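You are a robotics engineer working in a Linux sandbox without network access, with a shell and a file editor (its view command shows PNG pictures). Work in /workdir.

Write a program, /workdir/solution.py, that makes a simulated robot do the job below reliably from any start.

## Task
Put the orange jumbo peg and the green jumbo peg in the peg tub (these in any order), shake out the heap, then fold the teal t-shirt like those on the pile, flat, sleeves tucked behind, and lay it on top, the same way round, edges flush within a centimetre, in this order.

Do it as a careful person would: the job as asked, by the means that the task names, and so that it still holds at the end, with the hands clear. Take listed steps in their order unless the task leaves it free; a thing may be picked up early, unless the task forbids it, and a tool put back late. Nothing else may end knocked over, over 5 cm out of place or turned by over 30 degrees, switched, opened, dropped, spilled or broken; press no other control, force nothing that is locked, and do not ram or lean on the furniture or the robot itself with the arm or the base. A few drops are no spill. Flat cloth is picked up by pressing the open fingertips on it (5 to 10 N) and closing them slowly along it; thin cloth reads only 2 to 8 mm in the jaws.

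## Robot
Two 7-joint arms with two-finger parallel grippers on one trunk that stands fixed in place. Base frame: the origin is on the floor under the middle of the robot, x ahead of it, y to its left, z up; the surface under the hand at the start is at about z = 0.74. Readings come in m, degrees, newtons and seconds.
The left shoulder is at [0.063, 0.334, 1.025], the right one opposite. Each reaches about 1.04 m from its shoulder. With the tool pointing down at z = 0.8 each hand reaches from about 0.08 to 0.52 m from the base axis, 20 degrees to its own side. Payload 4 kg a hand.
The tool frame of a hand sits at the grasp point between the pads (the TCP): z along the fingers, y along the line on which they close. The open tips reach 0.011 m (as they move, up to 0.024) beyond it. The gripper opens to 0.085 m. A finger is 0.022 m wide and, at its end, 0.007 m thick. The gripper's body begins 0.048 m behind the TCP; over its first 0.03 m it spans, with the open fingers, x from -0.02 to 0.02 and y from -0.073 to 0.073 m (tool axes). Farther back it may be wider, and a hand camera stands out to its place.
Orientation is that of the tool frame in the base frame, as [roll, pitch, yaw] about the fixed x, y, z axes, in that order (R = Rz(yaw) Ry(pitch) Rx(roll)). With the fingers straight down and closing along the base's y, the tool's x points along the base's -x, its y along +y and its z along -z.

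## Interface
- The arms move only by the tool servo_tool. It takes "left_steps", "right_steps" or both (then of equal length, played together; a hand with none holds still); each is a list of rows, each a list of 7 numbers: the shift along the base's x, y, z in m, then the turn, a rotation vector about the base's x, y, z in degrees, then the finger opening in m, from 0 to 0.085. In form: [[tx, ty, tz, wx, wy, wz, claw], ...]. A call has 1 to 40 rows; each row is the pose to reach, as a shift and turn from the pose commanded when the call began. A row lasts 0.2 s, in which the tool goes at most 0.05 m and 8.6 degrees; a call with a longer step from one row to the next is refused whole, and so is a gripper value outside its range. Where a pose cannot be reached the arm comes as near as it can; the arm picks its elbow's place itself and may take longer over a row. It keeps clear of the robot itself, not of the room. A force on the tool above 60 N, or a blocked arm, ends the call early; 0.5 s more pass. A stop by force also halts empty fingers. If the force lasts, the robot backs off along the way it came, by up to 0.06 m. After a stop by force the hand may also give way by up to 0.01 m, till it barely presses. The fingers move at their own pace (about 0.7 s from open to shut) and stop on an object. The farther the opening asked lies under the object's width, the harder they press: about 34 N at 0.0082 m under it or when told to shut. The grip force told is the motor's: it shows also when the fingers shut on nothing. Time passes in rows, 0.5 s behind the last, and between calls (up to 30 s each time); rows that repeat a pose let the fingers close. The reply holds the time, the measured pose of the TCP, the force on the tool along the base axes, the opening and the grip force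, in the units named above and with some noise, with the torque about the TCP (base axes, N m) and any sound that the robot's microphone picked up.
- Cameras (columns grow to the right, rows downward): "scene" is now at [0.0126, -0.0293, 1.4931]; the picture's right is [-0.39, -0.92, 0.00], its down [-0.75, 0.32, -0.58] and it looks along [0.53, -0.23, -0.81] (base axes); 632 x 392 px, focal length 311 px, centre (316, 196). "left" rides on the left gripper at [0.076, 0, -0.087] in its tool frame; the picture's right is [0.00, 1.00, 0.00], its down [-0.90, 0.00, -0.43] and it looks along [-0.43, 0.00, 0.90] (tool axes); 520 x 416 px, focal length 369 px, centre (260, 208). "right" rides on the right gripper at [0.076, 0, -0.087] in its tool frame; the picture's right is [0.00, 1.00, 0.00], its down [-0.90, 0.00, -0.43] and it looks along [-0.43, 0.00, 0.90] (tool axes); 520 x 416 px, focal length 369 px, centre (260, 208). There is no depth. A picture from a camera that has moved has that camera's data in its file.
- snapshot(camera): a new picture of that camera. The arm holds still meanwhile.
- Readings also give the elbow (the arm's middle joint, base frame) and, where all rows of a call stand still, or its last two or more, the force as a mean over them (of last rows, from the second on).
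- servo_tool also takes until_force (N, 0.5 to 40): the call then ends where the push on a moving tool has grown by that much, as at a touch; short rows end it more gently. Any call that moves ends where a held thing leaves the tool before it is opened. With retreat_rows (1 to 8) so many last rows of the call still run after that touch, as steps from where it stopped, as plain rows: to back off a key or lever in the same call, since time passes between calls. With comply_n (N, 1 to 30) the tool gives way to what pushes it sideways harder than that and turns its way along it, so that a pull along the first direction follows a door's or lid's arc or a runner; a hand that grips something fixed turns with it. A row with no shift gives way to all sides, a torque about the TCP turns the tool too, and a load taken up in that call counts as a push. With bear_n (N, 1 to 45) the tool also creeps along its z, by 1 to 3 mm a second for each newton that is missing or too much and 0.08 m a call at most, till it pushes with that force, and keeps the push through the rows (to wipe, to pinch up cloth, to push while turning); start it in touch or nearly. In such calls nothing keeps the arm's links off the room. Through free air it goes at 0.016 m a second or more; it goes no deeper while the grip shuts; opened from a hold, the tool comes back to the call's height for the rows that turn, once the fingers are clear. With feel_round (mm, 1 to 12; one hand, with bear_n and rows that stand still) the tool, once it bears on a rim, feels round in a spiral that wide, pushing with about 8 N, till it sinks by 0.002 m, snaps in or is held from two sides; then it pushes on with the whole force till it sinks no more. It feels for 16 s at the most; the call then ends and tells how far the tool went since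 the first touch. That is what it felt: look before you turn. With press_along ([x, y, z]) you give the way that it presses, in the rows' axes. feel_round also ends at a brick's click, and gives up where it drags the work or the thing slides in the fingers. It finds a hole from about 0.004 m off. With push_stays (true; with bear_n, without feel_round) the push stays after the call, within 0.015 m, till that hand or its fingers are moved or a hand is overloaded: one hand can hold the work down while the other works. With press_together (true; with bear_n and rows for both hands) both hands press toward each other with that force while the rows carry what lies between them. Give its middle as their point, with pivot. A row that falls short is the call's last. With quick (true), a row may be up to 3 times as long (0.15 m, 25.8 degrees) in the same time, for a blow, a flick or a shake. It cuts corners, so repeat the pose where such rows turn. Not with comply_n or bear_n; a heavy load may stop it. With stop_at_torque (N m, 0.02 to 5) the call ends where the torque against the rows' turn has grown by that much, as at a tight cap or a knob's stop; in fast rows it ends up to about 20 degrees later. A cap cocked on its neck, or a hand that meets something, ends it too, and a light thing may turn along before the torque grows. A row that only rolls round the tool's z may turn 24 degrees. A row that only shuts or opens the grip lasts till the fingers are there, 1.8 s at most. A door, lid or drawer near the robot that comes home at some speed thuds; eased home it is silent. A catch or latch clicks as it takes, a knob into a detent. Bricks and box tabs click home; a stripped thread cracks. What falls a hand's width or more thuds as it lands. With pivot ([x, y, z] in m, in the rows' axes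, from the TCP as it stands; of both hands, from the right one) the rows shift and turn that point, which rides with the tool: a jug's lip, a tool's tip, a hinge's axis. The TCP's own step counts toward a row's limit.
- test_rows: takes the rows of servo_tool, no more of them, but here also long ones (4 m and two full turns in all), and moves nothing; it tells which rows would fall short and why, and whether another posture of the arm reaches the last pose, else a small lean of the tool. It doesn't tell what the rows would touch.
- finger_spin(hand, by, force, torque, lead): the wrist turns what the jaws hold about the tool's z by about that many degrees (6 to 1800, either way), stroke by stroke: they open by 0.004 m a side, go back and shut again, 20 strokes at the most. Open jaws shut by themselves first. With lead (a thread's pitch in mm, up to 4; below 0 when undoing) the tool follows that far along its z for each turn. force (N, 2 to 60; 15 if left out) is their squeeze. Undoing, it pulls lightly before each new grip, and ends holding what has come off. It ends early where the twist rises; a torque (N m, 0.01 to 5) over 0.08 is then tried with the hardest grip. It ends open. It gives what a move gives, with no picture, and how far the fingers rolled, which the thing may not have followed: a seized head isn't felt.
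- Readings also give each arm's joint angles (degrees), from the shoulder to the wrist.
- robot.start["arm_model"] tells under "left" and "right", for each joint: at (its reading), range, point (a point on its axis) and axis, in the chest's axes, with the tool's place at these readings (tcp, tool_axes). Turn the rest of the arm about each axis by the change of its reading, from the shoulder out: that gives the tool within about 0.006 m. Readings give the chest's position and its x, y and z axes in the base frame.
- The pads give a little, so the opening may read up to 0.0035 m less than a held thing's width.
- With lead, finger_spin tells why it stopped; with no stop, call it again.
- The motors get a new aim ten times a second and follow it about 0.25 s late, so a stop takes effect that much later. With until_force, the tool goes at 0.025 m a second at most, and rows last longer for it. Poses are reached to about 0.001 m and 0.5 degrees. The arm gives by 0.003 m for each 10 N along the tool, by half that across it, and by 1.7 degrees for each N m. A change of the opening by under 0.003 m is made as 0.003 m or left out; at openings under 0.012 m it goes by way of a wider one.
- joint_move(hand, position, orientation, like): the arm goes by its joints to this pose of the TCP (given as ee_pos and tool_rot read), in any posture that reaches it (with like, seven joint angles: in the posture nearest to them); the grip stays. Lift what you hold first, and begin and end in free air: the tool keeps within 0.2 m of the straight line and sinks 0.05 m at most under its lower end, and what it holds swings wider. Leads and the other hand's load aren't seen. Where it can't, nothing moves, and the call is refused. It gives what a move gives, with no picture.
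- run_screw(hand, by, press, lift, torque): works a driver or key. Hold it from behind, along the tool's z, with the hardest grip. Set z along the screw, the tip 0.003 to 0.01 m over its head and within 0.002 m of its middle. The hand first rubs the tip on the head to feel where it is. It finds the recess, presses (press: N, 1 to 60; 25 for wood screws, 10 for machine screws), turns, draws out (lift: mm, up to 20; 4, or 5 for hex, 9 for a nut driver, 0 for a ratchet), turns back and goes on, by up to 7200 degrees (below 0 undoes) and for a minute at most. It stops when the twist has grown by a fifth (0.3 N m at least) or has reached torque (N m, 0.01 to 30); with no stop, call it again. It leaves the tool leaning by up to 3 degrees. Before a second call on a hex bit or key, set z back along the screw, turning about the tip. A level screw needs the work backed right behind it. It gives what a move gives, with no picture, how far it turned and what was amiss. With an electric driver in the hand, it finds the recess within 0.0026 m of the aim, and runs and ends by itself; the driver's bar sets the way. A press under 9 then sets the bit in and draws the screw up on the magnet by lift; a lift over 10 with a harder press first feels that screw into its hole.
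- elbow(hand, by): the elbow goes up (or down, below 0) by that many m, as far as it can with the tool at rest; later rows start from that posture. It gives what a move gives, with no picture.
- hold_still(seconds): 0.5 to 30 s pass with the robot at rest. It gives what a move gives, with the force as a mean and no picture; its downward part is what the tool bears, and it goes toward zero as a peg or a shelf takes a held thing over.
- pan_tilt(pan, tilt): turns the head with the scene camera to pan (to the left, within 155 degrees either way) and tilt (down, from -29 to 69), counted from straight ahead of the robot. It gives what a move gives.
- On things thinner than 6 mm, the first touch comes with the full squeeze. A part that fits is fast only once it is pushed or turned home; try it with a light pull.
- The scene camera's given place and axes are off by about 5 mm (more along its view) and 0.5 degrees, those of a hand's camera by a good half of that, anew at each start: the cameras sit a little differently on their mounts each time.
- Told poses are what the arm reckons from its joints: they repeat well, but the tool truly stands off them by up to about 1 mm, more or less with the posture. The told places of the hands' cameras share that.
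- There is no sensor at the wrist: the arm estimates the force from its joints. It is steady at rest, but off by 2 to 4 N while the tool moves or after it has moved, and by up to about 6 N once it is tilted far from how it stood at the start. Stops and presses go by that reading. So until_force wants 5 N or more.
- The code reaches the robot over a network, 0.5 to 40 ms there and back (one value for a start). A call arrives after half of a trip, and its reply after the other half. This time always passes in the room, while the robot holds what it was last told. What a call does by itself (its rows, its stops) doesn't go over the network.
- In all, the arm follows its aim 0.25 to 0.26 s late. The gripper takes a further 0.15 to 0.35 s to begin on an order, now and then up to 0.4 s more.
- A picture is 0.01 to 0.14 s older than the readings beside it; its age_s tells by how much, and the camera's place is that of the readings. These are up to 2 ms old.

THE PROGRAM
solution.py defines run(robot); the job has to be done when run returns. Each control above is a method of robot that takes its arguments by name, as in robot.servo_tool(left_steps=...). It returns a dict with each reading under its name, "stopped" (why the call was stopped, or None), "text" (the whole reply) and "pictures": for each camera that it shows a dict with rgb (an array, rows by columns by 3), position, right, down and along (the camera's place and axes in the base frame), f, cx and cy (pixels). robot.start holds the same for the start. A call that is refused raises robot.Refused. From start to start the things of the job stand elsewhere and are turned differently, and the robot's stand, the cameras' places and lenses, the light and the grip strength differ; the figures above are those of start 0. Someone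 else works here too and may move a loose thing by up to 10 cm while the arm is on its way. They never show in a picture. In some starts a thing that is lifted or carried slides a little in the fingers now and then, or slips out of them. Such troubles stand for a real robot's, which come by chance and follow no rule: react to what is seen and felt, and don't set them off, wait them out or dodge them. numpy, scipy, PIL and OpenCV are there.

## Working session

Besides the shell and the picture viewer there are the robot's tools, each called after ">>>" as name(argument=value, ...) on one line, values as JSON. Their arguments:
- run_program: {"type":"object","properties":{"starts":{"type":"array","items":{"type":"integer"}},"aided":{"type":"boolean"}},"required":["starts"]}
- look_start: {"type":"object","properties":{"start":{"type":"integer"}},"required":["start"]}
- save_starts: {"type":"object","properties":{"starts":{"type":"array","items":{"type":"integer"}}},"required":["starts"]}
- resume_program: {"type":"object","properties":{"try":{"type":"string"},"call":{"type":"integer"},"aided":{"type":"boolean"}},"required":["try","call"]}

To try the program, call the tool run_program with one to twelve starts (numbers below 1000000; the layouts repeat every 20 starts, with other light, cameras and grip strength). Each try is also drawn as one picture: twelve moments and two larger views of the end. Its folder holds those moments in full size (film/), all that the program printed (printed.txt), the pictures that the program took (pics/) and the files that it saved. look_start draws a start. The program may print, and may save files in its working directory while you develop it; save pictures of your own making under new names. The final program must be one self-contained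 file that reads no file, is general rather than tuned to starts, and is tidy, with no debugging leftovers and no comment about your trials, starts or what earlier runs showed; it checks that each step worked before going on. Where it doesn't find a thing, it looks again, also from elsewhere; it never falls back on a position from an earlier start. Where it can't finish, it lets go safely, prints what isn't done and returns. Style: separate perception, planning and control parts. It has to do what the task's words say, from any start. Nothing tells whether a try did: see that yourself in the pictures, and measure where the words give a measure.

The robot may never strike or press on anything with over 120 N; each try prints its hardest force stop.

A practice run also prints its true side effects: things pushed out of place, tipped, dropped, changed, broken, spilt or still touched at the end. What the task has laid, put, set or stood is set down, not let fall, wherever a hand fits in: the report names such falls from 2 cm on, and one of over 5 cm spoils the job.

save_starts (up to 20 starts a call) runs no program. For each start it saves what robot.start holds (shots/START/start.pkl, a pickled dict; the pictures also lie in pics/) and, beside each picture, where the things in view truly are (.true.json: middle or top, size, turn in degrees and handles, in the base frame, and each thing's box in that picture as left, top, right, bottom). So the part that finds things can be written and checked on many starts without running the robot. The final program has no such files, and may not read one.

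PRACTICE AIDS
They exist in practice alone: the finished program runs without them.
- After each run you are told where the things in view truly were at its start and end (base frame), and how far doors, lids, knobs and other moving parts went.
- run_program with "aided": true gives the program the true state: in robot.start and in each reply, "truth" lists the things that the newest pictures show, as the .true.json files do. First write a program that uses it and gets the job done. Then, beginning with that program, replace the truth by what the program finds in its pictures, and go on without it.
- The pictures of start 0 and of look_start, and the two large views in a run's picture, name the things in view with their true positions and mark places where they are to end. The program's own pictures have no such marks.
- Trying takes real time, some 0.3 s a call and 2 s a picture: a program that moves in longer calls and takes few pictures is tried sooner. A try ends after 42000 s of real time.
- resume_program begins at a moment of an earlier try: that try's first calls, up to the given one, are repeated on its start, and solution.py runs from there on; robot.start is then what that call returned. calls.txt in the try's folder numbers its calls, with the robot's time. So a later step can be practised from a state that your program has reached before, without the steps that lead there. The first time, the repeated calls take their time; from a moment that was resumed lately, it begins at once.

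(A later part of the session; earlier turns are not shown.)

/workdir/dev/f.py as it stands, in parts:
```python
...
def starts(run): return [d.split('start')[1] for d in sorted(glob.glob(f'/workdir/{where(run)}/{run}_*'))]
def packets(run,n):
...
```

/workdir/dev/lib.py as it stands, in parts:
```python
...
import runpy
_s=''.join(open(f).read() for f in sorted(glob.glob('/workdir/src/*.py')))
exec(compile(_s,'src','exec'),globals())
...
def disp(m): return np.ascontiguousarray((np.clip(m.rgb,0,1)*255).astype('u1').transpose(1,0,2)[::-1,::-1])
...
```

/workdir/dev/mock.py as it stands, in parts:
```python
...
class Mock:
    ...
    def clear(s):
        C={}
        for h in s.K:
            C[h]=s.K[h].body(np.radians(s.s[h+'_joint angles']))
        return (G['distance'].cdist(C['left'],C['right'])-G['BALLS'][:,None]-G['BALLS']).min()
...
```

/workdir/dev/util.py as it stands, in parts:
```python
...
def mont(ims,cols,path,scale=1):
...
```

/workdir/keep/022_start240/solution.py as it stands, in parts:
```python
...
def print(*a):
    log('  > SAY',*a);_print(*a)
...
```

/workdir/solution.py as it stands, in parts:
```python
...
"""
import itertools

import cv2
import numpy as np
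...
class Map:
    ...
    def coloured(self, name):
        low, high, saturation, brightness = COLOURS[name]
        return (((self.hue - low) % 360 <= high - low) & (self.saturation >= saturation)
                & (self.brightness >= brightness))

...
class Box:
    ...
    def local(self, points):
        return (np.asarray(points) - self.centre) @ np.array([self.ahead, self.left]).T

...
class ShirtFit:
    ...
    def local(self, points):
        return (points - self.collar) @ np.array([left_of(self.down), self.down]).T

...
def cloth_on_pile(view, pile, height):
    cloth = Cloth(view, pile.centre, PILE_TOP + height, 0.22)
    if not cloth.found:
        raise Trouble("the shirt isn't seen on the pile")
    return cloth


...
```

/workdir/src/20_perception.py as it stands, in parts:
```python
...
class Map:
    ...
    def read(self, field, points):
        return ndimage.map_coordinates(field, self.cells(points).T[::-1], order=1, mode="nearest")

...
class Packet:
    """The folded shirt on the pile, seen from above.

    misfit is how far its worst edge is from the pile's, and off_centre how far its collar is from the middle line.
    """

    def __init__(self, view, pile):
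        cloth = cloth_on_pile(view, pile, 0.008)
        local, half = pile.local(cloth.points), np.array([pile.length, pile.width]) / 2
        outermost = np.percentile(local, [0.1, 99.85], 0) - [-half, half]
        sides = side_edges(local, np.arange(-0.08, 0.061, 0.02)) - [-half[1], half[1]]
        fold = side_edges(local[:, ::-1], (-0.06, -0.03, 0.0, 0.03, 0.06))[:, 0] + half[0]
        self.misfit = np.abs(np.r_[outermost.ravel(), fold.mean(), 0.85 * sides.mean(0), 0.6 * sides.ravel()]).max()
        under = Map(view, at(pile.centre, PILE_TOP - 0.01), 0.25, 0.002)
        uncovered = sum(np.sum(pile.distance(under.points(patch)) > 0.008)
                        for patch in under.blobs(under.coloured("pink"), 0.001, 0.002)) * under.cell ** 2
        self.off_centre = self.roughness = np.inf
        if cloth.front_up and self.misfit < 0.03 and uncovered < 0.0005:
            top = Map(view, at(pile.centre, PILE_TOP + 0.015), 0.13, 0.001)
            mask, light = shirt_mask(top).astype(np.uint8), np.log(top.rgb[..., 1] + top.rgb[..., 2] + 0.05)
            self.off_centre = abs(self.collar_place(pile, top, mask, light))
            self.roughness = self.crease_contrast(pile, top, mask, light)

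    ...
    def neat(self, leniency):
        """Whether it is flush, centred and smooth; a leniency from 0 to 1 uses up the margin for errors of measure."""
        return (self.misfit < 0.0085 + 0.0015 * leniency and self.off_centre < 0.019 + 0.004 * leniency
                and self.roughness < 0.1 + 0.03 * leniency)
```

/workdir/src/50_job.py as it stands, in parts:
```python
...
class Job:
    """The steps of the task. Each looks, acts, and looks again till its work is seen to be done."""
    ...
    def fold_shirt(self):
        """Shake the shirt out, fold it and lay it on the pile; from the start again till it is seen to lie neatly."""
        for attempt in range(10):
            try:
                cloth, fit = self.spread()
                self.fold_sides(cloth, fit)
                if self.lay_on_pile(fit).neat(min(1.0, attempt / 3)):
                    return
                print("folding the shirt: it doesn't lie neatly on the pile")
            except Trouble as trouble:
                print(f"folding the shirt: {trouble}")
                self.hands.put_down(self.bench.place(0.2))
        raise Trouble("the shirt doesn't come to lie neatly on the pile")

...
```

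View /workdir/view/seq518.png

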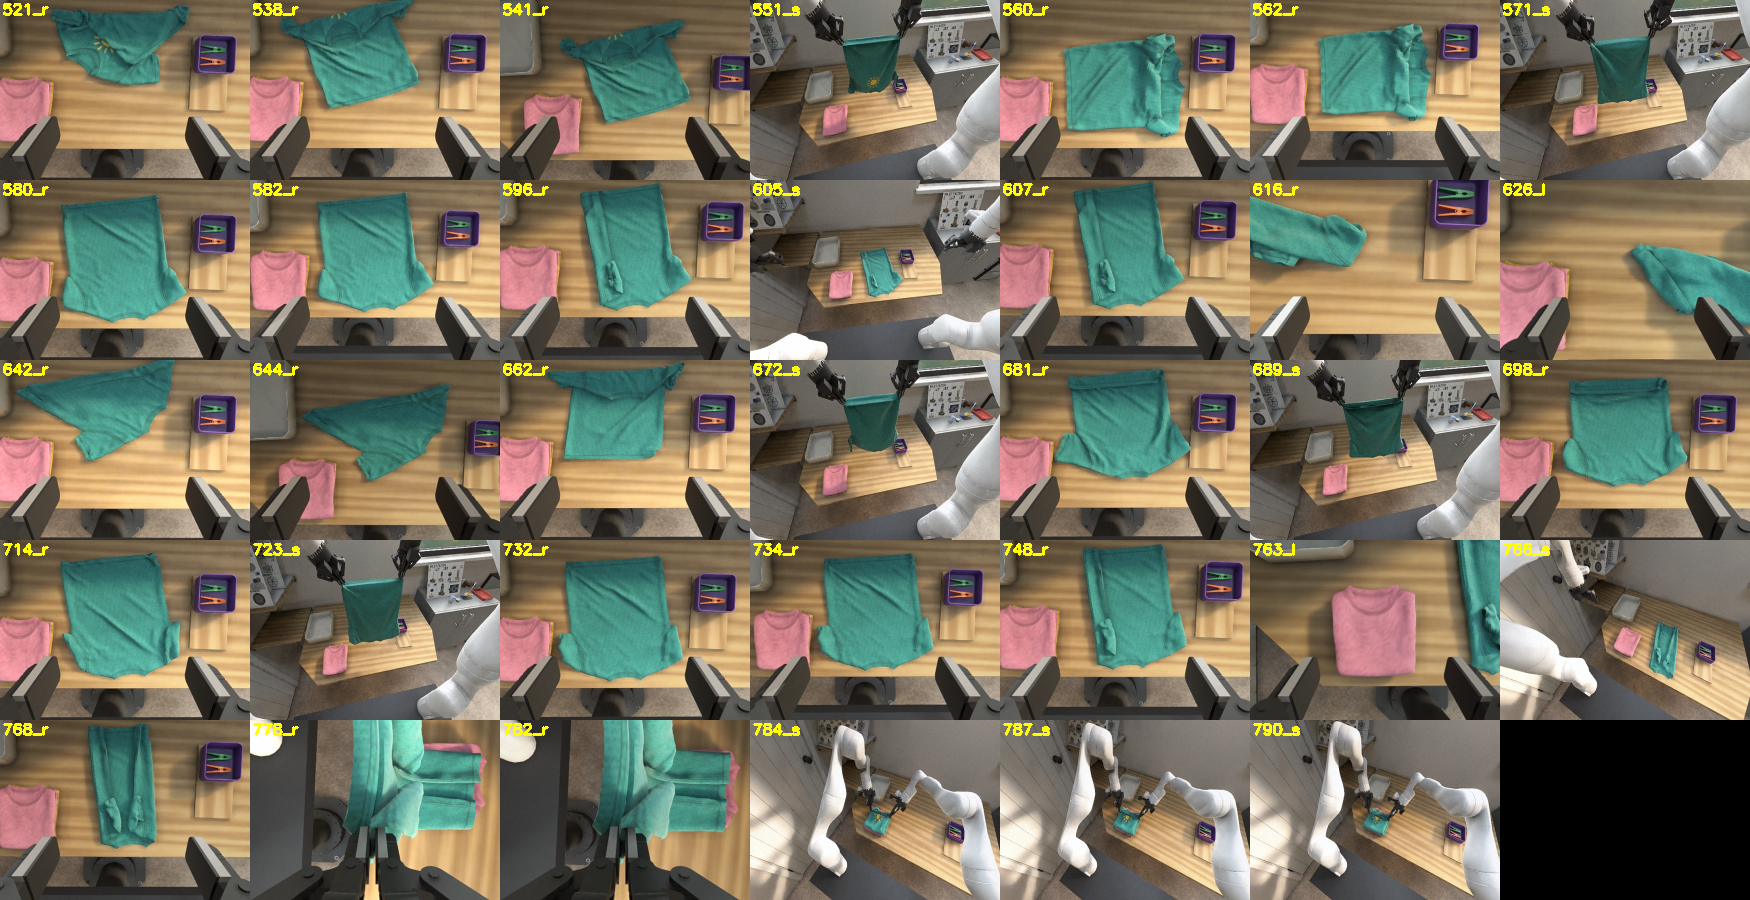

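```bash
cd /workdir/dev; grep -n "^def find_print" -B22 -A20 ../solution.py; grep -n "def coloured" -A14 ../solution.py; grep -n "^COLOURS" -A8 ../solution.py; grep -n "didn't get through" -B24 -A3 ../solution.py; cat > l2.py <<'EOF'
from f import *
b=packets('027','518')[-1][1];ims=[]
for k in (784,787,790):
    v=V(f'/workdir/runs/027_start518/pics/{k}_scene.png');c=cloth_on_pile(v,b,.022)
    print(k,None if c.emblem is None else b.local(c.emblem));im=disp(c.map);ims.append(im.copy())
    im[c.map.coloured('yellow').T[::-1,::-1]]=(255,0,0);im[(c.mask^ndimage.binary_erosion(c.mask)).T[::-1,::-1]]=255;ims.append(im)
mont(ims[::2]+ims[1::2],3,'/workdir/view/print518.png',2)
EOF
python3 l2.py
```

```text
392-
393-def peg_in_tub(view, colour, tub):
394-    """The middle of what shows of a peg inside the tub, or None."""
395-    plan = Map(view, at(tub.centre, TABLE + 0.03), 0.09, 0.002)
396-    points = plan.points(plan.coloured(colour) & plan.seen)
397-    points = points[tub.distance(points) < -0.009]
398-    return points.mean(0) if len(points) * plan.cell ** 2 > 0.0003 else None
399-
400-
401-def tub_stayed(view, tub):
402-    """Whether what is seen of the tub is still within its box."""
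403-    points, _ = find_patch(view, "purple", tub.centre, TUB_RIM, 0.2, 0.001)
404-    return points is not None and np.mean(tub.distance(points) > 0.01) < 0.03
405-
406-
407-def shirt_mask(plan):
408-    """The largest patch of teal cloth, or None."""
409-    cloth = cv2.morphologyEx(plan.coloured("sunlit teal").astype(np.uint8), cv2.MORPH_OPEN, np.ones((2, 2), np.uint8))
410-    teal = plan.coloured("teal")
411-    return next((patch for patch in plan.blobs(cloth, 0.006, 0.003) if teal[patch].mean() > 0.15), None)
412-
413-
414:def find_print(plan, mask):
415-    """The middle of the print on the shirt's front, or None where it doesn't show."""
416-    inner = cv2.erode(mask.astype(np.uint8), plan.disc(0.008)) > 0
417-    points = plan.points(inner & plan.coloured("yellow"))
418-    return np.median(points, 0) if len(points) * plan.cell ** 2 > 0.0009 else None
419-
420-
421-def hangs_front_on(view, middle, line):
422-    """Whether the print is seen on a shirt that hangs round a place, with its width along a line."""
423-    plan = Map(view, middle, 0.24, 0.003, (at(line, 0.0), UP))
424-    mask = shirt_mask(plan)
425-    return mask is not None and find_print(plan, mask) is not None
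426-
427-
428-class Cloth:
429-    """The shirt as it lies, seen from above."""
430-
431-    def __init__(self, view, near, z=TABLE + 0.006, half=0.5):
432-        self.map = Map(view, at(near, z), half, 0.002)
433-        self.mask = shirt_mask(self.map)
434-        self.found = self.mask is not None
231:    def coloured(self, name):
232-        low, high, saturation, brightness = COLOURS[name]
233-        return (((self.hue - low) % 360 <= high - low) & (self.saturation >= saturation)
234-                & (self.brightness >= brightness))
235-
236-    def points(self, mask):
237-        return self.corner + self.cell * np.argwhere(mask)[:, ::-1]
238-
239-    def cells(self, points):
240-        return (np.asarray(points) - self.corner) / self.cell
241-
242-    def read(self, field, points):
243-        return ndimage.map_coordinates(field, self.cells(points).T[::-1], order=1, mode="nearest")
244-
245-    def disc(self, radius):
183:COLOURS = {"teal": (150, 205, 0.18, 0.03), "sunlit teal": (115, 205, 0.16, 0.03), "pink": (312, 370, 0.16, 0.15),
184-           "purple": (245, 305, 0.18, 0.1), "yellow": (22, 70, 0.35, 0.15), "orange": (3, 48, 0.2, 0.15),
185-           "green": (90, 175, 0.2, 0.1)}
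186-
187-# A t-shirt's body as (across, along) from the middle of its collar, and the room that its sleeves may take.
188-SHIRT_LENGTH, NECK_HALF = 0.432, 0.054
189-HALF_BODY = np.array([[0, 0.018], [0.03, 0.014], [NECK_HALF, 0], [0.138, 0.053], [0.16, 0.18], [0.16, SHIRT_LENGTH]])
190-BODY = np.vstack([HALF_BODY, HALF_BODY[::-1] * [-1, 1]])
191-SLEEVES = np.array([[0.13, 0.04], [0.27, 0.04], [0.27, 0.27], [-0.27, 0.27], [-0.27, 0.04], [-0.13, 0.04]])
1051-    def set_gap(self, hands, gap, rows=1, **options):
1052-        return self.play({hand: [self.pose[hand].toward(self.pose[hand].but(gap=gap), k / rows)
1053-                                 for k in range(1, rows + 1)] for hand in hands}, **options)
1054-
1055-    def shift(self, hand, by, **options):
1056-        return self.go({hand: self.pose[hand].but(shift=by)}, **options)
1057-
1058-    def holds(self, hand, thickness):
1059-        return self.pose[hand].gap <= thickness < self.gap(hand)
1060-
1061-    def travel(self, hand, pose):
1062-        """Go through free air to a pose, in the elbow-up posture."""
1063-        now = self.pose[hand]
1064-        if now.tip[2] < TABLE + 0.095 or abs(now.gap - pose.gap) > 0.002:
1065-            self.go({hand: now.but(gap=pose.gap, shift=max(0.0, TABLE + 0.1 - now.tip[2]) * UP)})
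1066-        q = self.kinematics[hand].posture(pose.p, pose.rot)
1067-        like = {} if q is None else {"like": np.degrees(q).tolist()}
1068-        try:
1069-            self.reply = self.robot.joint_move(hand=hand, position=pose.p.tolist(),
1070-                                               orientation=pose.rot.as_euler("xyz", degrees=True).tolist(), **like)
1071-            self.pose[hand] = self.measured(hand, pose.gap)
1072-        except self.robot.Refused:
1073-            self.go({hand: pose})
1074-        if np.linalg.norm(self.pose[hand].p - pose.p) > 0.02:
1075:            raise Trouble(f"the {hand} hand didn't get through")
1076-
1077-    def park(self, *hands):
1078-        for hand in hands:
784 [ 0.01  -0.004]
787 [0. 0.]
790 None
```

View /workdir/view/print518.png

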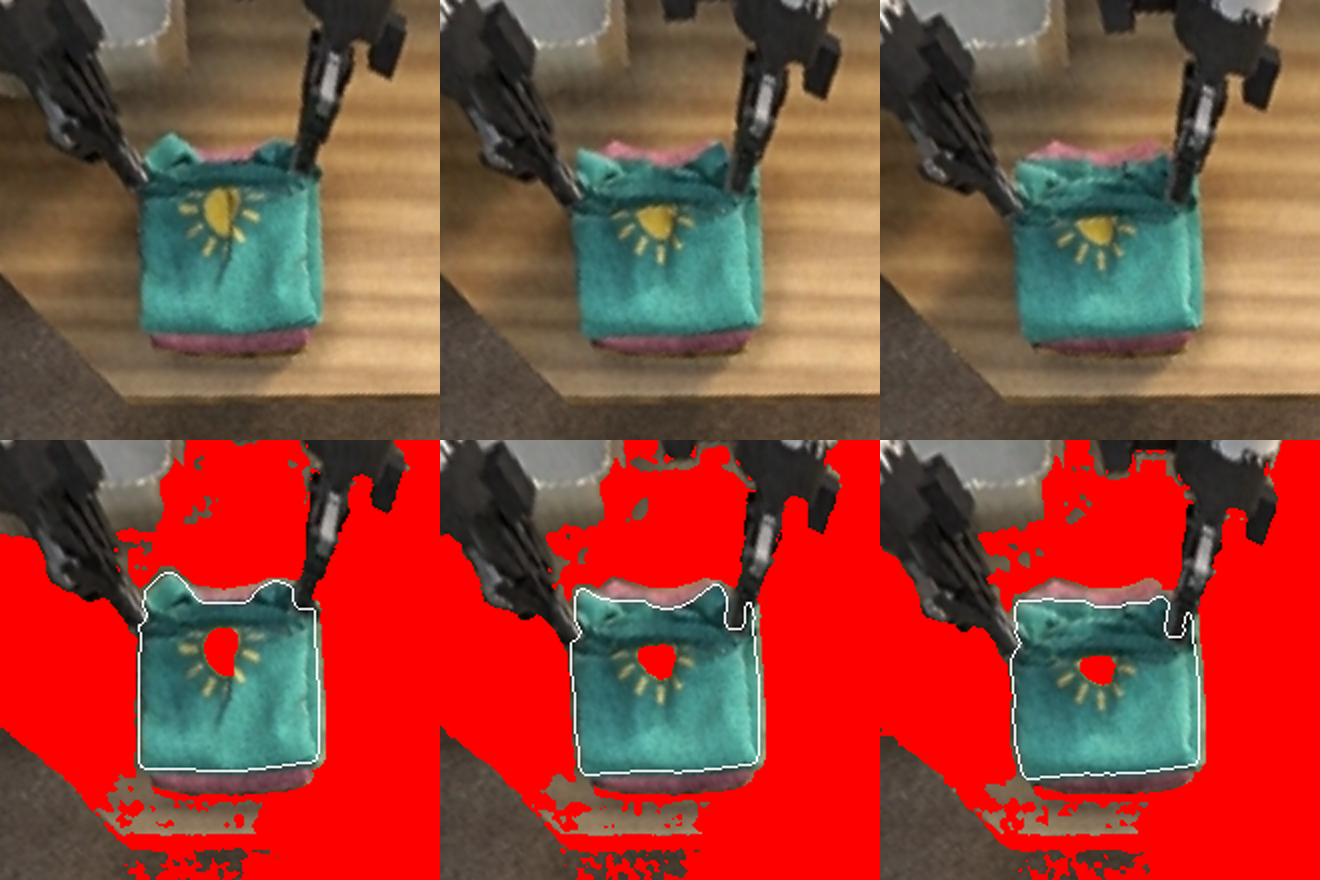

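```bash
cd /workdir; grep -ln "class Packet\|def fold_shirt" src/*.py; python3 - <<'EOF'
import glob
def sub(a,b):
    hits=[f for f in glob.glob('/workdir/src/*.py') if a in open(f).read()]
    assert len(hits)==1,(a,hits)
    s=open(hits[0]).read();assert s.count(a)==1;open(hits[0],'w').write(s.replace(a,b))
sub('''    misfit is how far its worst edge is from the pile's, and off_centre how far its collar is from the middle line.
    """

''','''    misfit is how far its worst edge is from the pile's, and off_centre how far its collar is from the middle line.
    An edge that lies high on the packet looks farther out than it is, by up to PARALLAX.
    """

    PARALLAX = 0.003
    LIMITS, MARGINS = np.array([0.0085, 0.019, 0.1]), np.array([0.0015, 0.004, 0.015])

''')
sub('''        outermost = np.percentile(local, [0.1, 99.85], 0) - [-half, half]
''','''        overhang = (np.percentile(local, [0.1, 99.85], 0) * [[-1], [1]] - half).ravel()
''')
sub('''        self.misfit = np.abs(np.r_[outermost.ravel(), fold.mean(), 0.85 * sides.mean(0), 0.6 * sides.ravel()]).max()
''','''        self.misfit = np.abs(np.r_[overhang, overhang - self.PARALLAX, fold.mean(),
                                   0.85 * sides.mean(0), 0.6 * sides.ravel()]).max()
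''')
sub('''        """Whether it is flush, centred and smooth; a leniency from 0 to 1 uses up the margin for errors of measure."""
        return (self.misfit < 0.0085 + 0.0015 * leniency and self.off_centre < 0.019 + 0.004 * leniency
                and self.roughness < 0.1 + 0.03 * leniency)
''','''        """Whether it is flush, centred and smooth. The leniency, 0 to 1, is the share of margin that all three may use up."""
        excess = np.maximum(np.array([self.misfit, self.off_centre, self.roughness]) - self.LIMITS, 0.0)
        return bool(np.sum(excess / self.MARGINS) <= leniency)
''')
sub('for attempt in range(10):','for attempt in range(7):')
EOF
cd dev; cat > l3.py <<'EOF'
from f import *
R=[]
for run in('022','023','024','027'):
    for n in starts(run):
        for f,b,k in packets(run,n):
            v=V(f);row=[]
            try:
                for par in(0,.002,.003):
                    Packet.PARALLAX=par;p=Packet(v,b);row+=[p.neat(l) for l in(0,1/3,2/3,1)]
            except Trouble as t: print(n,t);continue
            R.append(row);print(run,n,os.path.basename(f)[:4],f'{p.misfit:.4f} {p.off_centre:.3f} {p.roughness:.3f}',*[''.join('.Y'[x] for x in row[i:i+4]) for i in(0,4,8)])
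print(len(R),np.mean(R,0).reshape(3,4))
EOF
timeout 570 python3 l3.py
```

```text
src/20_perception.py
src/50_job.py
022 240 246_ 0.0060 0.000 0.054 YYYY YYYY YYYY
022 242 240_ 0.0147 0.018 0.168 .... .... ....
022 243 248_ 0.0122 0.008 0.049 .... .... ....
022 244 339_ 0.0091 0.004 0.059 ..YY ..YY ..YY
022 245 216_ 0.0188 0.004 0.055 .... .... ....
022 246 221_ 0.0139 0.012 0.045 .... .... ....
022 247 294_ 0.0159 0.018 0.071 .... .... ....
022 248 237_ 0.0097 0.020 0.062 .... .... ....
022 249 285_ 0.0074 0.004 0.043 YYYY YYYY YYYY
022 250 237_ 0.0093 0.002 0.111 ...Y ...Y ....
022 251 276_ 0.0108 0.020 0.082 .... .... ....
023 252 236_ 0.0098 0.008 0.051 YYYY .YYY ...Y
023 253 246_ 0.0100 0.024 0.044 .... .... ....
023 254 244_ 0.0102 0.020 0.087 .... .... ....
023 255 233_ 0.0100 0.020 0.053 .YYY ..YY ....
023 256 215_ 0.0272 0.010 0.231 .... .... ....
023 257 248_ 0.0075 0.012 0.043 YYYY YYYY YYYY
023 258 211_ 0.0088 0.010 0.088 .YYY .YYY .YYY
023 259 232_ 0.0067 0.024 0.067 .... .... ....
023 261 238_ 0.0059 0.008 0.064 YYYY YYYY YYYY
023 262 244_ 0.0114 0.018 0.048 .... .... ....
023 265 234_ 0.0094 0.012 0.052 .YYY .YYY ..YY
024 500 240_ 0.0113 0.000 0.044 ...Y .... ....
024 500 424_ 0.0098 0.004 0.075 YYYY .YYY ...Y
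024 501 324_ 0.0045 0.008 0.061 YYYY YYYY YYYY
024 502 383_ 0.0148 0.010 0.099 .... .... ....
024 502 738_ 0.0105 0.000 0.069 .YYY ..YY ....
024 503 231_ 0.0118 0.020 0.053 .... .... ....
024 503 392_ 0.0029 0.002 0.056 YYYY YYYY YYYY
024 504 517_ 0.0060 0.004 0.062 YYYY YYYY YYYY
024 505 228_ 0.0099 0.010 0.054 ...Y ...Y ...Y
024 506 254_ 0.0115 0.020 0.112 .... .... ....
024 506 759_ 0.0084 0.024 0.096 .... .... ....
024 507 238_ 0.0049 0.002 0.071 YYYY YYYY YYYY
024 508 250_ 0.0127 0.006 0.046 .... .... ....
024 508 467_ 0.0083 0.004 0.067 YYYY YYYY YYYY
024 510 363_ 0.0102 0.002 0.044 .... .... ....
024 510 572_ 0.0090 0.012 0.056 YYYY YYYY .YYY
024 511 222_ 0.0113 0.002 0.058 .... .... ....
024 511 445_ 0.0164 0.002 0.068 .... .... ....
024 511 616_ 0.0114 0.020 0.046 .... .... ....
024 511 791_ 0.0143 0.024 0.041 .... .... ....
024 511 976_ 0.0082 0.000 0.062 YYYY YYYY YYYY
027 512 252_ 0.0080 0.038 0.103 .... .... ....
027 512 423_ 0.0075 0.012 0.044 YYYY YYYY YYYY
027 513 246_ 0.0099 0.012 0.052 YYYY .YYY ...Y
027 514 239_ 0.0091 0.002 0.043 ..YY ..YY ..YY
027 514 472_ 0.0107 0.004 0.039 .... .... ....
027 514 672_ 0.0107 0.002 0.064 .... .... ....
027 514 851_ 0.0079 0.006 0.041 YYYY YYYY YYYY
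027 515 543_ 0.0086 0.004 0.071 .YYY .YYY .YYY
027 516 234_ 0.0056 0.010 0.070 YYYY YYYY YYYY
027 517 236_ 0.0077 0.016 0.051 YYYY YYYY YYYY
027 518 233_ 0.0043 0.020 0.095 .YYY .YYY .YYY
027 518 444_ 0.0092 0.002 0.109 .... .... ....
027 518 1004 0.0090 0.022 0.128 .... .... ....
027 519 221_ 0.0059 0.012 0.070 YYYY YYYY YYYY
027 520 244_ 0.0090 0.008 0.045 YYYY YYYY .YYY
027 521 335_ 0.0101 0.008 0.059 YYYY ..YY ....
027 522 235_ 0.0090 0.016 0.051 YYYY YYYY .YYY
027 523 241_ 0.0099 0.006 0.047 ...Y ...Y ...Y
027 523 499_ 0.0065 0.004 0.070 YYYY YYYY YYYY
62 [[0.371 0.468 0.5   0.565]
 [0.306 0.419 0.5   0.548]
 [0.258 0.355 0.403 0.484]]
```

```bash
cd /workdir; for f in keep/022_*/log.txt keep/023_*/log.txt runs/015*/log.txt runs/01[0-3]_start19/log.txt; do echo $f $(grep -o "t=[0-9.]* real=[0-9]*" $f | sed -n '1p;$p'); done; for d in keep/024_*; do echo $d $(tail -1 $d/calls.txt); done; ls -ld --time-style=full-iso keep/024_start500 keep/025_start209 old/*; df -h /workdir | tail -1; du -sh runs keep
```

```text
keep/022_start240/log.txt t=8.2 real=7 t=550.9 real=7420
keep/022_start241/log.txt t=8.5 real=8 t=663.4 real=10174
keep/022_start242/log.txt t=8.2 real=6 t=634.4 real=9572
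keep/022_start243/log.txt t=8.1 real=7 t=673.2 real=10714
keep/022_start244/log.txt t=7.4 real=6 t=815.1 real=11223
keep/022_start245/log.txt t=8.7 real=7 t=631.6 real=10021
keep/022_start246/log.txt t=8.4 real=7 t=653.4 real=10044
keep/022_start247/log.txt t=8.1 real=7 t=694.2 real=9510
keep/022_start248/log.txt t=8.8 real=7 t=660.5 real=10483
keep/022_start249/log.txt t=8.4 real=6 t=689.0 real=10326
keep/022_start250/log.txt t=8.3 real=6 t=622.9 real=9394
keep/022_start251/log.txt t=9.1 real=7 t=669.5 real=9131
keep/023_start252/log.txt t=8.7 real=7 t=564.8 real=5659
keep/023_start253/log.txt t=9.0 real=7 t=581.6 real=5667
keep/023_start254/log.txt t=8.8 real=7 t=582.5 real=6175
keep/023_start255/log.txt t=7.6 real=6 t=555.2 real=5631
keep/023_start256/log.txt t=8.3 real=5 t=505.9 real=5308
keep/023_start257/log.txt t=8.5 real=6 t=573.1 real=6065
keep/023_start258/log.txt t=8.2 real=6 t=507.8 real=5181
keep/023_start259/log.txt t=8.3 real=6 t=578.6 real=5608
keep/023_start261/log.txt t=8.1 real=6 t=572.6 real=5800
keep/023_start262/log.txt t=8.0 real=6 t=563.1 real=6013
keep/023_start265/log.txt t=8.2 real=6 t=553.9 real=5898
keep/023_start266/log.txt t=8.2 real=7 t=617.6 real=7819
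runs/015_start20/log.txt t=1.2 real=1 t=110.3 real=97
runs/015_start22/log.txt t=1.2 real=1 t=517.0 real=479
runs/015_start24/log.txt t=1.2 real=1 t=100.3 real=82
runs/015_start26/log.txt t=1.2 real=1 t=592.3 real=555
runs/015_start28/log.txt t=1.2 real=1 t=90.6 real=79
runs/015_start31/log.txt t=1.2 real=1 t=464.4 real=429
runs/015_start33/log.txt t=1.2 real=1 t=97.9 real=84
runs/015_start34/log.txt t=1.2 real=1 t=181.9 real=158
runs/010_start19/log.txt t=224.5 real=3 t=262.3 real=167
runs/011_start19/log.txt t=265.6 real=2 t=326.5 real=269
runs/012_start19/log.txt t=330.2 real=3 t=361.9 real=198
runs/013_start19/log.txt t=332.8 real=6 t=376.5 real=272
keep/024_start500 379 1013.0 s joint_move
keep/024_start501 280 797.8 s joint_move
keep/024_start502 680 1846.9 s joint_move
keep/024_start503 347 944.9 s joint_move
keep/024_start504 468 1327.8 s joint_move
keep/024_start505 192 537.8 s joint_move
keep/024_start506 704 1900.5 s joint_move
keep/024_start507 202 531.9 s joint_move
keep/024_start508 418 1129.4 s joint_move
keep/024_start509 70 174.0 s joint_move
keep/024_start510 519 1453.1 s joint_move
keep/024_start511 918 2562.8 s joint_move
drwxr-xr-x 4 agent agent  4096 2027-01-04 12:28:05.561237478 +0000 keep/024_start500
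drwxr-xr-x 4 agent agent  4096 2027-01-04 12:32:33.415787022 +0000 keep/025_start209
-rw-r--r-- 1 agent agent 77572 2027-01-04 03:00:08.538374389 +0000 old/final_a.py
-rw-r--r-- 1 agent agent 80126 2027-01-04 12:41:28.479522359 +0000 old/final_b.py
drwxr-xr-x 2 agent agent  4096 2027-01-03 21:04:50.210256071 +0000 old/src018
drwxr-xr-x 2 agent agent  4096 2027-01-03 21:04:52.494256167 +0000 old/src019
drwxr-xr-x 2 agent agent  4096 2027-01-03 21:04:54.882256268 +0000 old/src020
drwxr-xr-x 2 agent agent  4096 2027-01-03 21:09:30.323984387 +0000 old/src021
/dev/vda        252G  4.3G   77G   6% /
1.3G	runs
781M	keep
```

```bash
cd /workdir; head -32 solution.py; grep -n "^class Job" -A10 src/50_job.py; python3 - <<'EOF'
import glob
def sub(a,b):
    hits=[f for f in glob.glob('/workdir/src/*.py') if a in open(f).read()]
    assert len(hits)==1,(a,hits)
    s=open(hits[0]).read();assert s.count(a)==1;open(hits[0],'w').write(s.replace(a,b))
sub('PARALLAX = 0.003','PARALLAX = 0.002')
sub('looks farther out than it is, by up to PARALLAX.','looks farther out than it is, which PARALLAX allows for.')
sub('import itertools\n','import itertools\nimport time\n')
sub('''        for attempt in range(7):
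            try:
''','''        for attempt in range(10):
            if time.time() - self.began > PATIENCE:
                break
            try:
''')
EOF
cat dev/dry.py | head -30; cat dev/lint.py | head -30
```

```text
"""Puts two pegs in their tub, shakes out a t-shirt, folds it and lays it on the pile.

The parts are geometry, perception, planning, control and the job's steps. Lengths are in m, angles in degrees.
"""
import itertools

import cv2
import numpy as np
from scipy import ndimage, optimize
from scipy.spatial import distance
from scipy.spatial.transform import Rotation

HANDS = ("left", "right")
SIDE = {"left": 1, "right": -1}
OTHER = {"left": "right", "right": "left"}
UP = np.array([0.0, 0.0, 1.0])
OPEN = 0.085
TABLE = 0.74
TUB_RIM = TABLE + 0.05
PILE_TOP = TABLE + 0.042
PEG_THICKNESS = 0.012
HAND_BALLS = np.array([[0, 0, -0.25, 0.047], [0, 0, -0.19, 0.047], [0, 0, -0.13, 0.042],
                       [0, 0.03, -0.07, 0.03], [0, -0.03, -0.07, 0.03], [0, 0, -0.02, 0.02],
                       [0.07, 0.03, -0.1, 0.025], [0.07, -0.03, -0.1, 0.025], [-0.06, 0, -0.11, 0.022]])
BALLS = np.r_[[0.055] * 4, [0.05] * 4, HAND_BALLS[:, 3]]
FINGER_BALL = 13
CAMERA_PLACE, CAMERA_PITCH = np.array([0.076, 0.0, -0.087]), 64.5


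class Trouble(Exception):
    """A step did not work out."""

87:class Job:
88-    """The steps of the task. Each looks, acts, and looks again till its work is seen to be done."""
89-
90-    def __init__(self, robot):
91-        kinematics = {hand: Kinematics(robot.start, hand) for hand in HANDS}
92-        self.arms, self.planner = Arms(robot, kinematics), Planner(kinematics)
93-        self.hands, self.look = ClothHands(self.arms), Lookout(self.arms, self.planner)
94-        self.bench = None
95-
96-    def survey(self):
97-        self.arms.park("right", "left")
"""dry run of solution.py's late steps on synthetic pictures"""
import pickle,glob,os,sys
from benches import bench_of
G={};os.chdir('/tmp');exec(compile(open('/workdir/solution.py').read(),'solution','exec'),G);globals().update({k:v for k,v in G.items() if k not in('print','__builtins__')})
G['log']=lambda *a:sys.stdout.write(' '.join(map(str,a))+'\n')
start=pickle.load(open('/workdir/shots/19/start.pkl','rb'))
class R:
    Refused=KeyError
    def __init__(s): s.start=start
def synth(centre,h,polys):
    pos=at(centre,TABLE+h);ax=np.array([[0,-1,0],[-1,0,0],[0,0,-1.]]);im=np.full((416,520,3),150,np.uint8)
    for P,z,col in polys:
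        L=(np.array([at(p,z) for p in P])-pos)@ax.T
        cv2.fillPoly(im,[np.round(L[:,:2]/L[:,2:]*300+[260,208]).astype(np.int32)],col)
    return View(dict(rgb=im,position=pos,right=ax[0],down=ax[1],along=ax[2],f=300,cx=260,cy=208))
TEAL,PINK,YEL=(20,140,140),(220,120,160),(240,200,30)
for n in (13,5):
    job=Job(R());A=job.arms
    def play(rows,**o):
        for h,r in rows.items():
            for a,b in zip([A.pose[h]]+r,r): assert np.linalg.norm(a.p-b.p)<.05 and a.angle_to(b)<8.6
            A.pose[h]=r[-1]
        print('   play',len(r),{h[0]:A.pose[h].tip for h in rows},o)
    A.play=play;A.travel=lambda h,p:A.pose.__setitem__(h,p);A.holds=lambda h,t:t<0.005;A.turn_head=lambda *a:0
    A.body=lambda h:A.kinematics[h].body(A.kinematics[h].posture(np.array([0.36,0.46*SIDE[h],1.1]),tool(15*SIDE[h],75)))
    b=bench_of(n);job.bench=job.planner.bench=Bench(b.pile,b.tub);p=b.pile
    rect=lambda a,c,w:[p.place(a,-w),p.place(c,-w),p.place(c,w),p.place(a,w)]
    pink=([p.place(*q) for q in((-.114,-.094),(.11,-.094),(.11,-.04),(.095,0),(.11,.04),(.11,.094),(-.114,.094))],PILE_TOP-.015,PINK)
    sh=lambda P:[job.folding_place(v)+u*heading(95) for u,v in P]
    flat=synth(job.folding_place(.2),.58,[(sh(BODY),TABLE,TEAL),(sh([(.138,.053),(.24,.1),(.2,.2),(-.2,.2),(-.24,.1),(-.138,.053)]),TABLE,TEAL)])
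import ast,builtins,symtable,re,collections
s=open('/workdir/solution.py').read();G={};exec(compile(s,'s','exec'),G)
def walk(t):
    for y in t.get_symbols():
        if y.is_global() and y.is_referenced() and y.get_name() not in G and not hasattr(builtins,y.get_name()): print('undefined',t.get_name(),y.get_name())
    for c in t.get_children(): walk(c)
walk(symtable.symtable(s,'s','exec'))
names=collections.Counter(re.findall(r'[A-Za-z_][A-Za-z_0-9]*',re.sub(r'""".*?"""','',s,flags=re.S)))
for n in ast.walk(ast.parse(s)):
    if isinstance(n,(ast.FunctionDef,ast.ClassDef)) and names[n.name]<2: print('unused',n.name)
    if isinstance(n,ast.Name) and isinstance(n.ctx,ast.Store) and names[n.id]<2: print('unused var',n.id)
    if isinstance(n,ast.Attribute) and isinstance(n.ctx,ast.Store) and len(re.findall(r'\.'+n.attr+r'\b',s))<2: print('unused attr',n.attr)
print(len(s.split('\n')),'lines')
```

```bash
cd /workdir; python3 - <<'EOF'
f='/workdir/src/50_job.py';s=open(f).read()
s=s.replace('''till its work is seen to be done."""

    def __init__(self, robot):''','''till its work is seen to be done."""

    PATIENCE = 27000  # seconds of real time after which the shirt isn't begun anew, so that the job ends in good order

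    def __init__(self, robot):''')
s=s.replace('''        self.bench = None

    def survey''','''        self.bench, self.began = None, time.time()

    def survey''')
s=s.replace('if time.time() - self.began > PATIENCE:','if attempt and time.time() - self.began > self.PATIENCE:')
open(f,'w').write(s)
EOF
cat src/*.py > solution.py; python3 dev/lint.py; diff old/final_b.py solution.py; awk 'length>125' solution.py | wc -l
cd dev; python3 - <<'EOF'
from f import *
import types
for n in('518','521','522'):
    print(n,[[Packet(V(f),b).neat(l) for l in(0,1/3,2/3,1)] for f,b,k in packets('027',n)])
j=Job.__new__(Job);calls=[]
j.spread=lambda:(0,0);j.fold_sides=lambda *a:0;j.lay_on_pile=lambda f:types.SimpleNamespace(neat=lambda l:calls.append(l))
for age in(0,30000):
    j.began=time.time()-age;calls.clear()
    try: j.fold_shirt()
    except Trouble as t: print(age,len(calls),t)
EOF
cd ..; cp solution.py old/final_c.py
```

```text
unused run
1612 lines
5a6
> import time
621a623
>     An edge that lies high on the packet looks farther out than it is, which PARALLAX allows for.
623a626,628
>     PARALLAX = 0.002
>     LIMITS, MARGINS = np.array([0.0085, 0.019, 0.1]), np.array([0.0015, 0.004, 0.015])
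> 
627c632
<         outermost = np.percentile(local, [0.1, 99.85], 0) - [-half, half]
---
>         overhang = (np.percentile(local, [0.1, 99.85], 0) * [[-1], [1]] - half).ravel()
630c635,636
<         self.misfit = np.abs(np.r_[outermost.ravel(), fold.mean(), 0.85 * sides.mean(0), 0.6 * sides.ravel()]).max()
---
>         self.misfit = np.abs(np.r_[overhang, overhang - self.PARALLAX, fold.mean(),
>                                    0.85 * sides.mean(0), 0.6 * sides.ravel()]).max()
665,667c671,673
<         """Whether it is flush, centred and smooth; a leniency from 0 to 1 uses up the margin for errors of measure."""
<         return (self.misfit < 0.0085 + 0.0015 * leniency and self.off_centre < 0.019 + 0.004 * leniency
<                 and self.roughness < 0.1 + 0.03 * leniency)
---
>         """Whether it is flush, centred and smooth. The leniency, 0 to 1, is the share of margin that all three may use up."""
>         excess = np.maximum(np.array([self.misfit, self.off_centre, self.roughness]) - self.LIMITS, 0.0)
>         return bool(np.sum(excess / self.MARGINS) <= leniency)
1274a1281,1282
>     PATIENCE = 27000  # seconds of real time after which the shirt isn't begun anew, so that the job ends in good order
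> 
1279c1287
<         self.bench = None
---
>         self.bench, self.began = None, time.time()
1571a1580,1581
>             if attempt and time.time() - self.began > self.PATIENCE:
>                 break
2
518 [[False, True, True, True], [False, False, False, False], [False, False, False, False]]
521 [[False, False, True, True]]
522 [[True, True, True, True]]
folding the shirt: it doesn't lie neatly on the pile
folding the shirt: it doesn't lie neatly on the pile
folding the shirt: it doesn't lie neatly on the pile
folding the shirt: it doesn't lie neatly on the pile
folding the shirt: it doesn't lie neatly on the pile
folding the shirt: it doesn't lie neatly on the pile
folding the shirt: it doesn't lie neatly on the pile
folding the shirt: it doesn't lie neatly on the pile
folding the shirt: it doesn't lie neatly on the pile
folding the shirt: it doesn't lie neatly on the pile
0 10 the shirt doesn't come to lie neatly on the pile
folding the shirt: it doesn't lie neatly on the pile
30000 1 the shirt doesn't come to lie neatly on the pile
```

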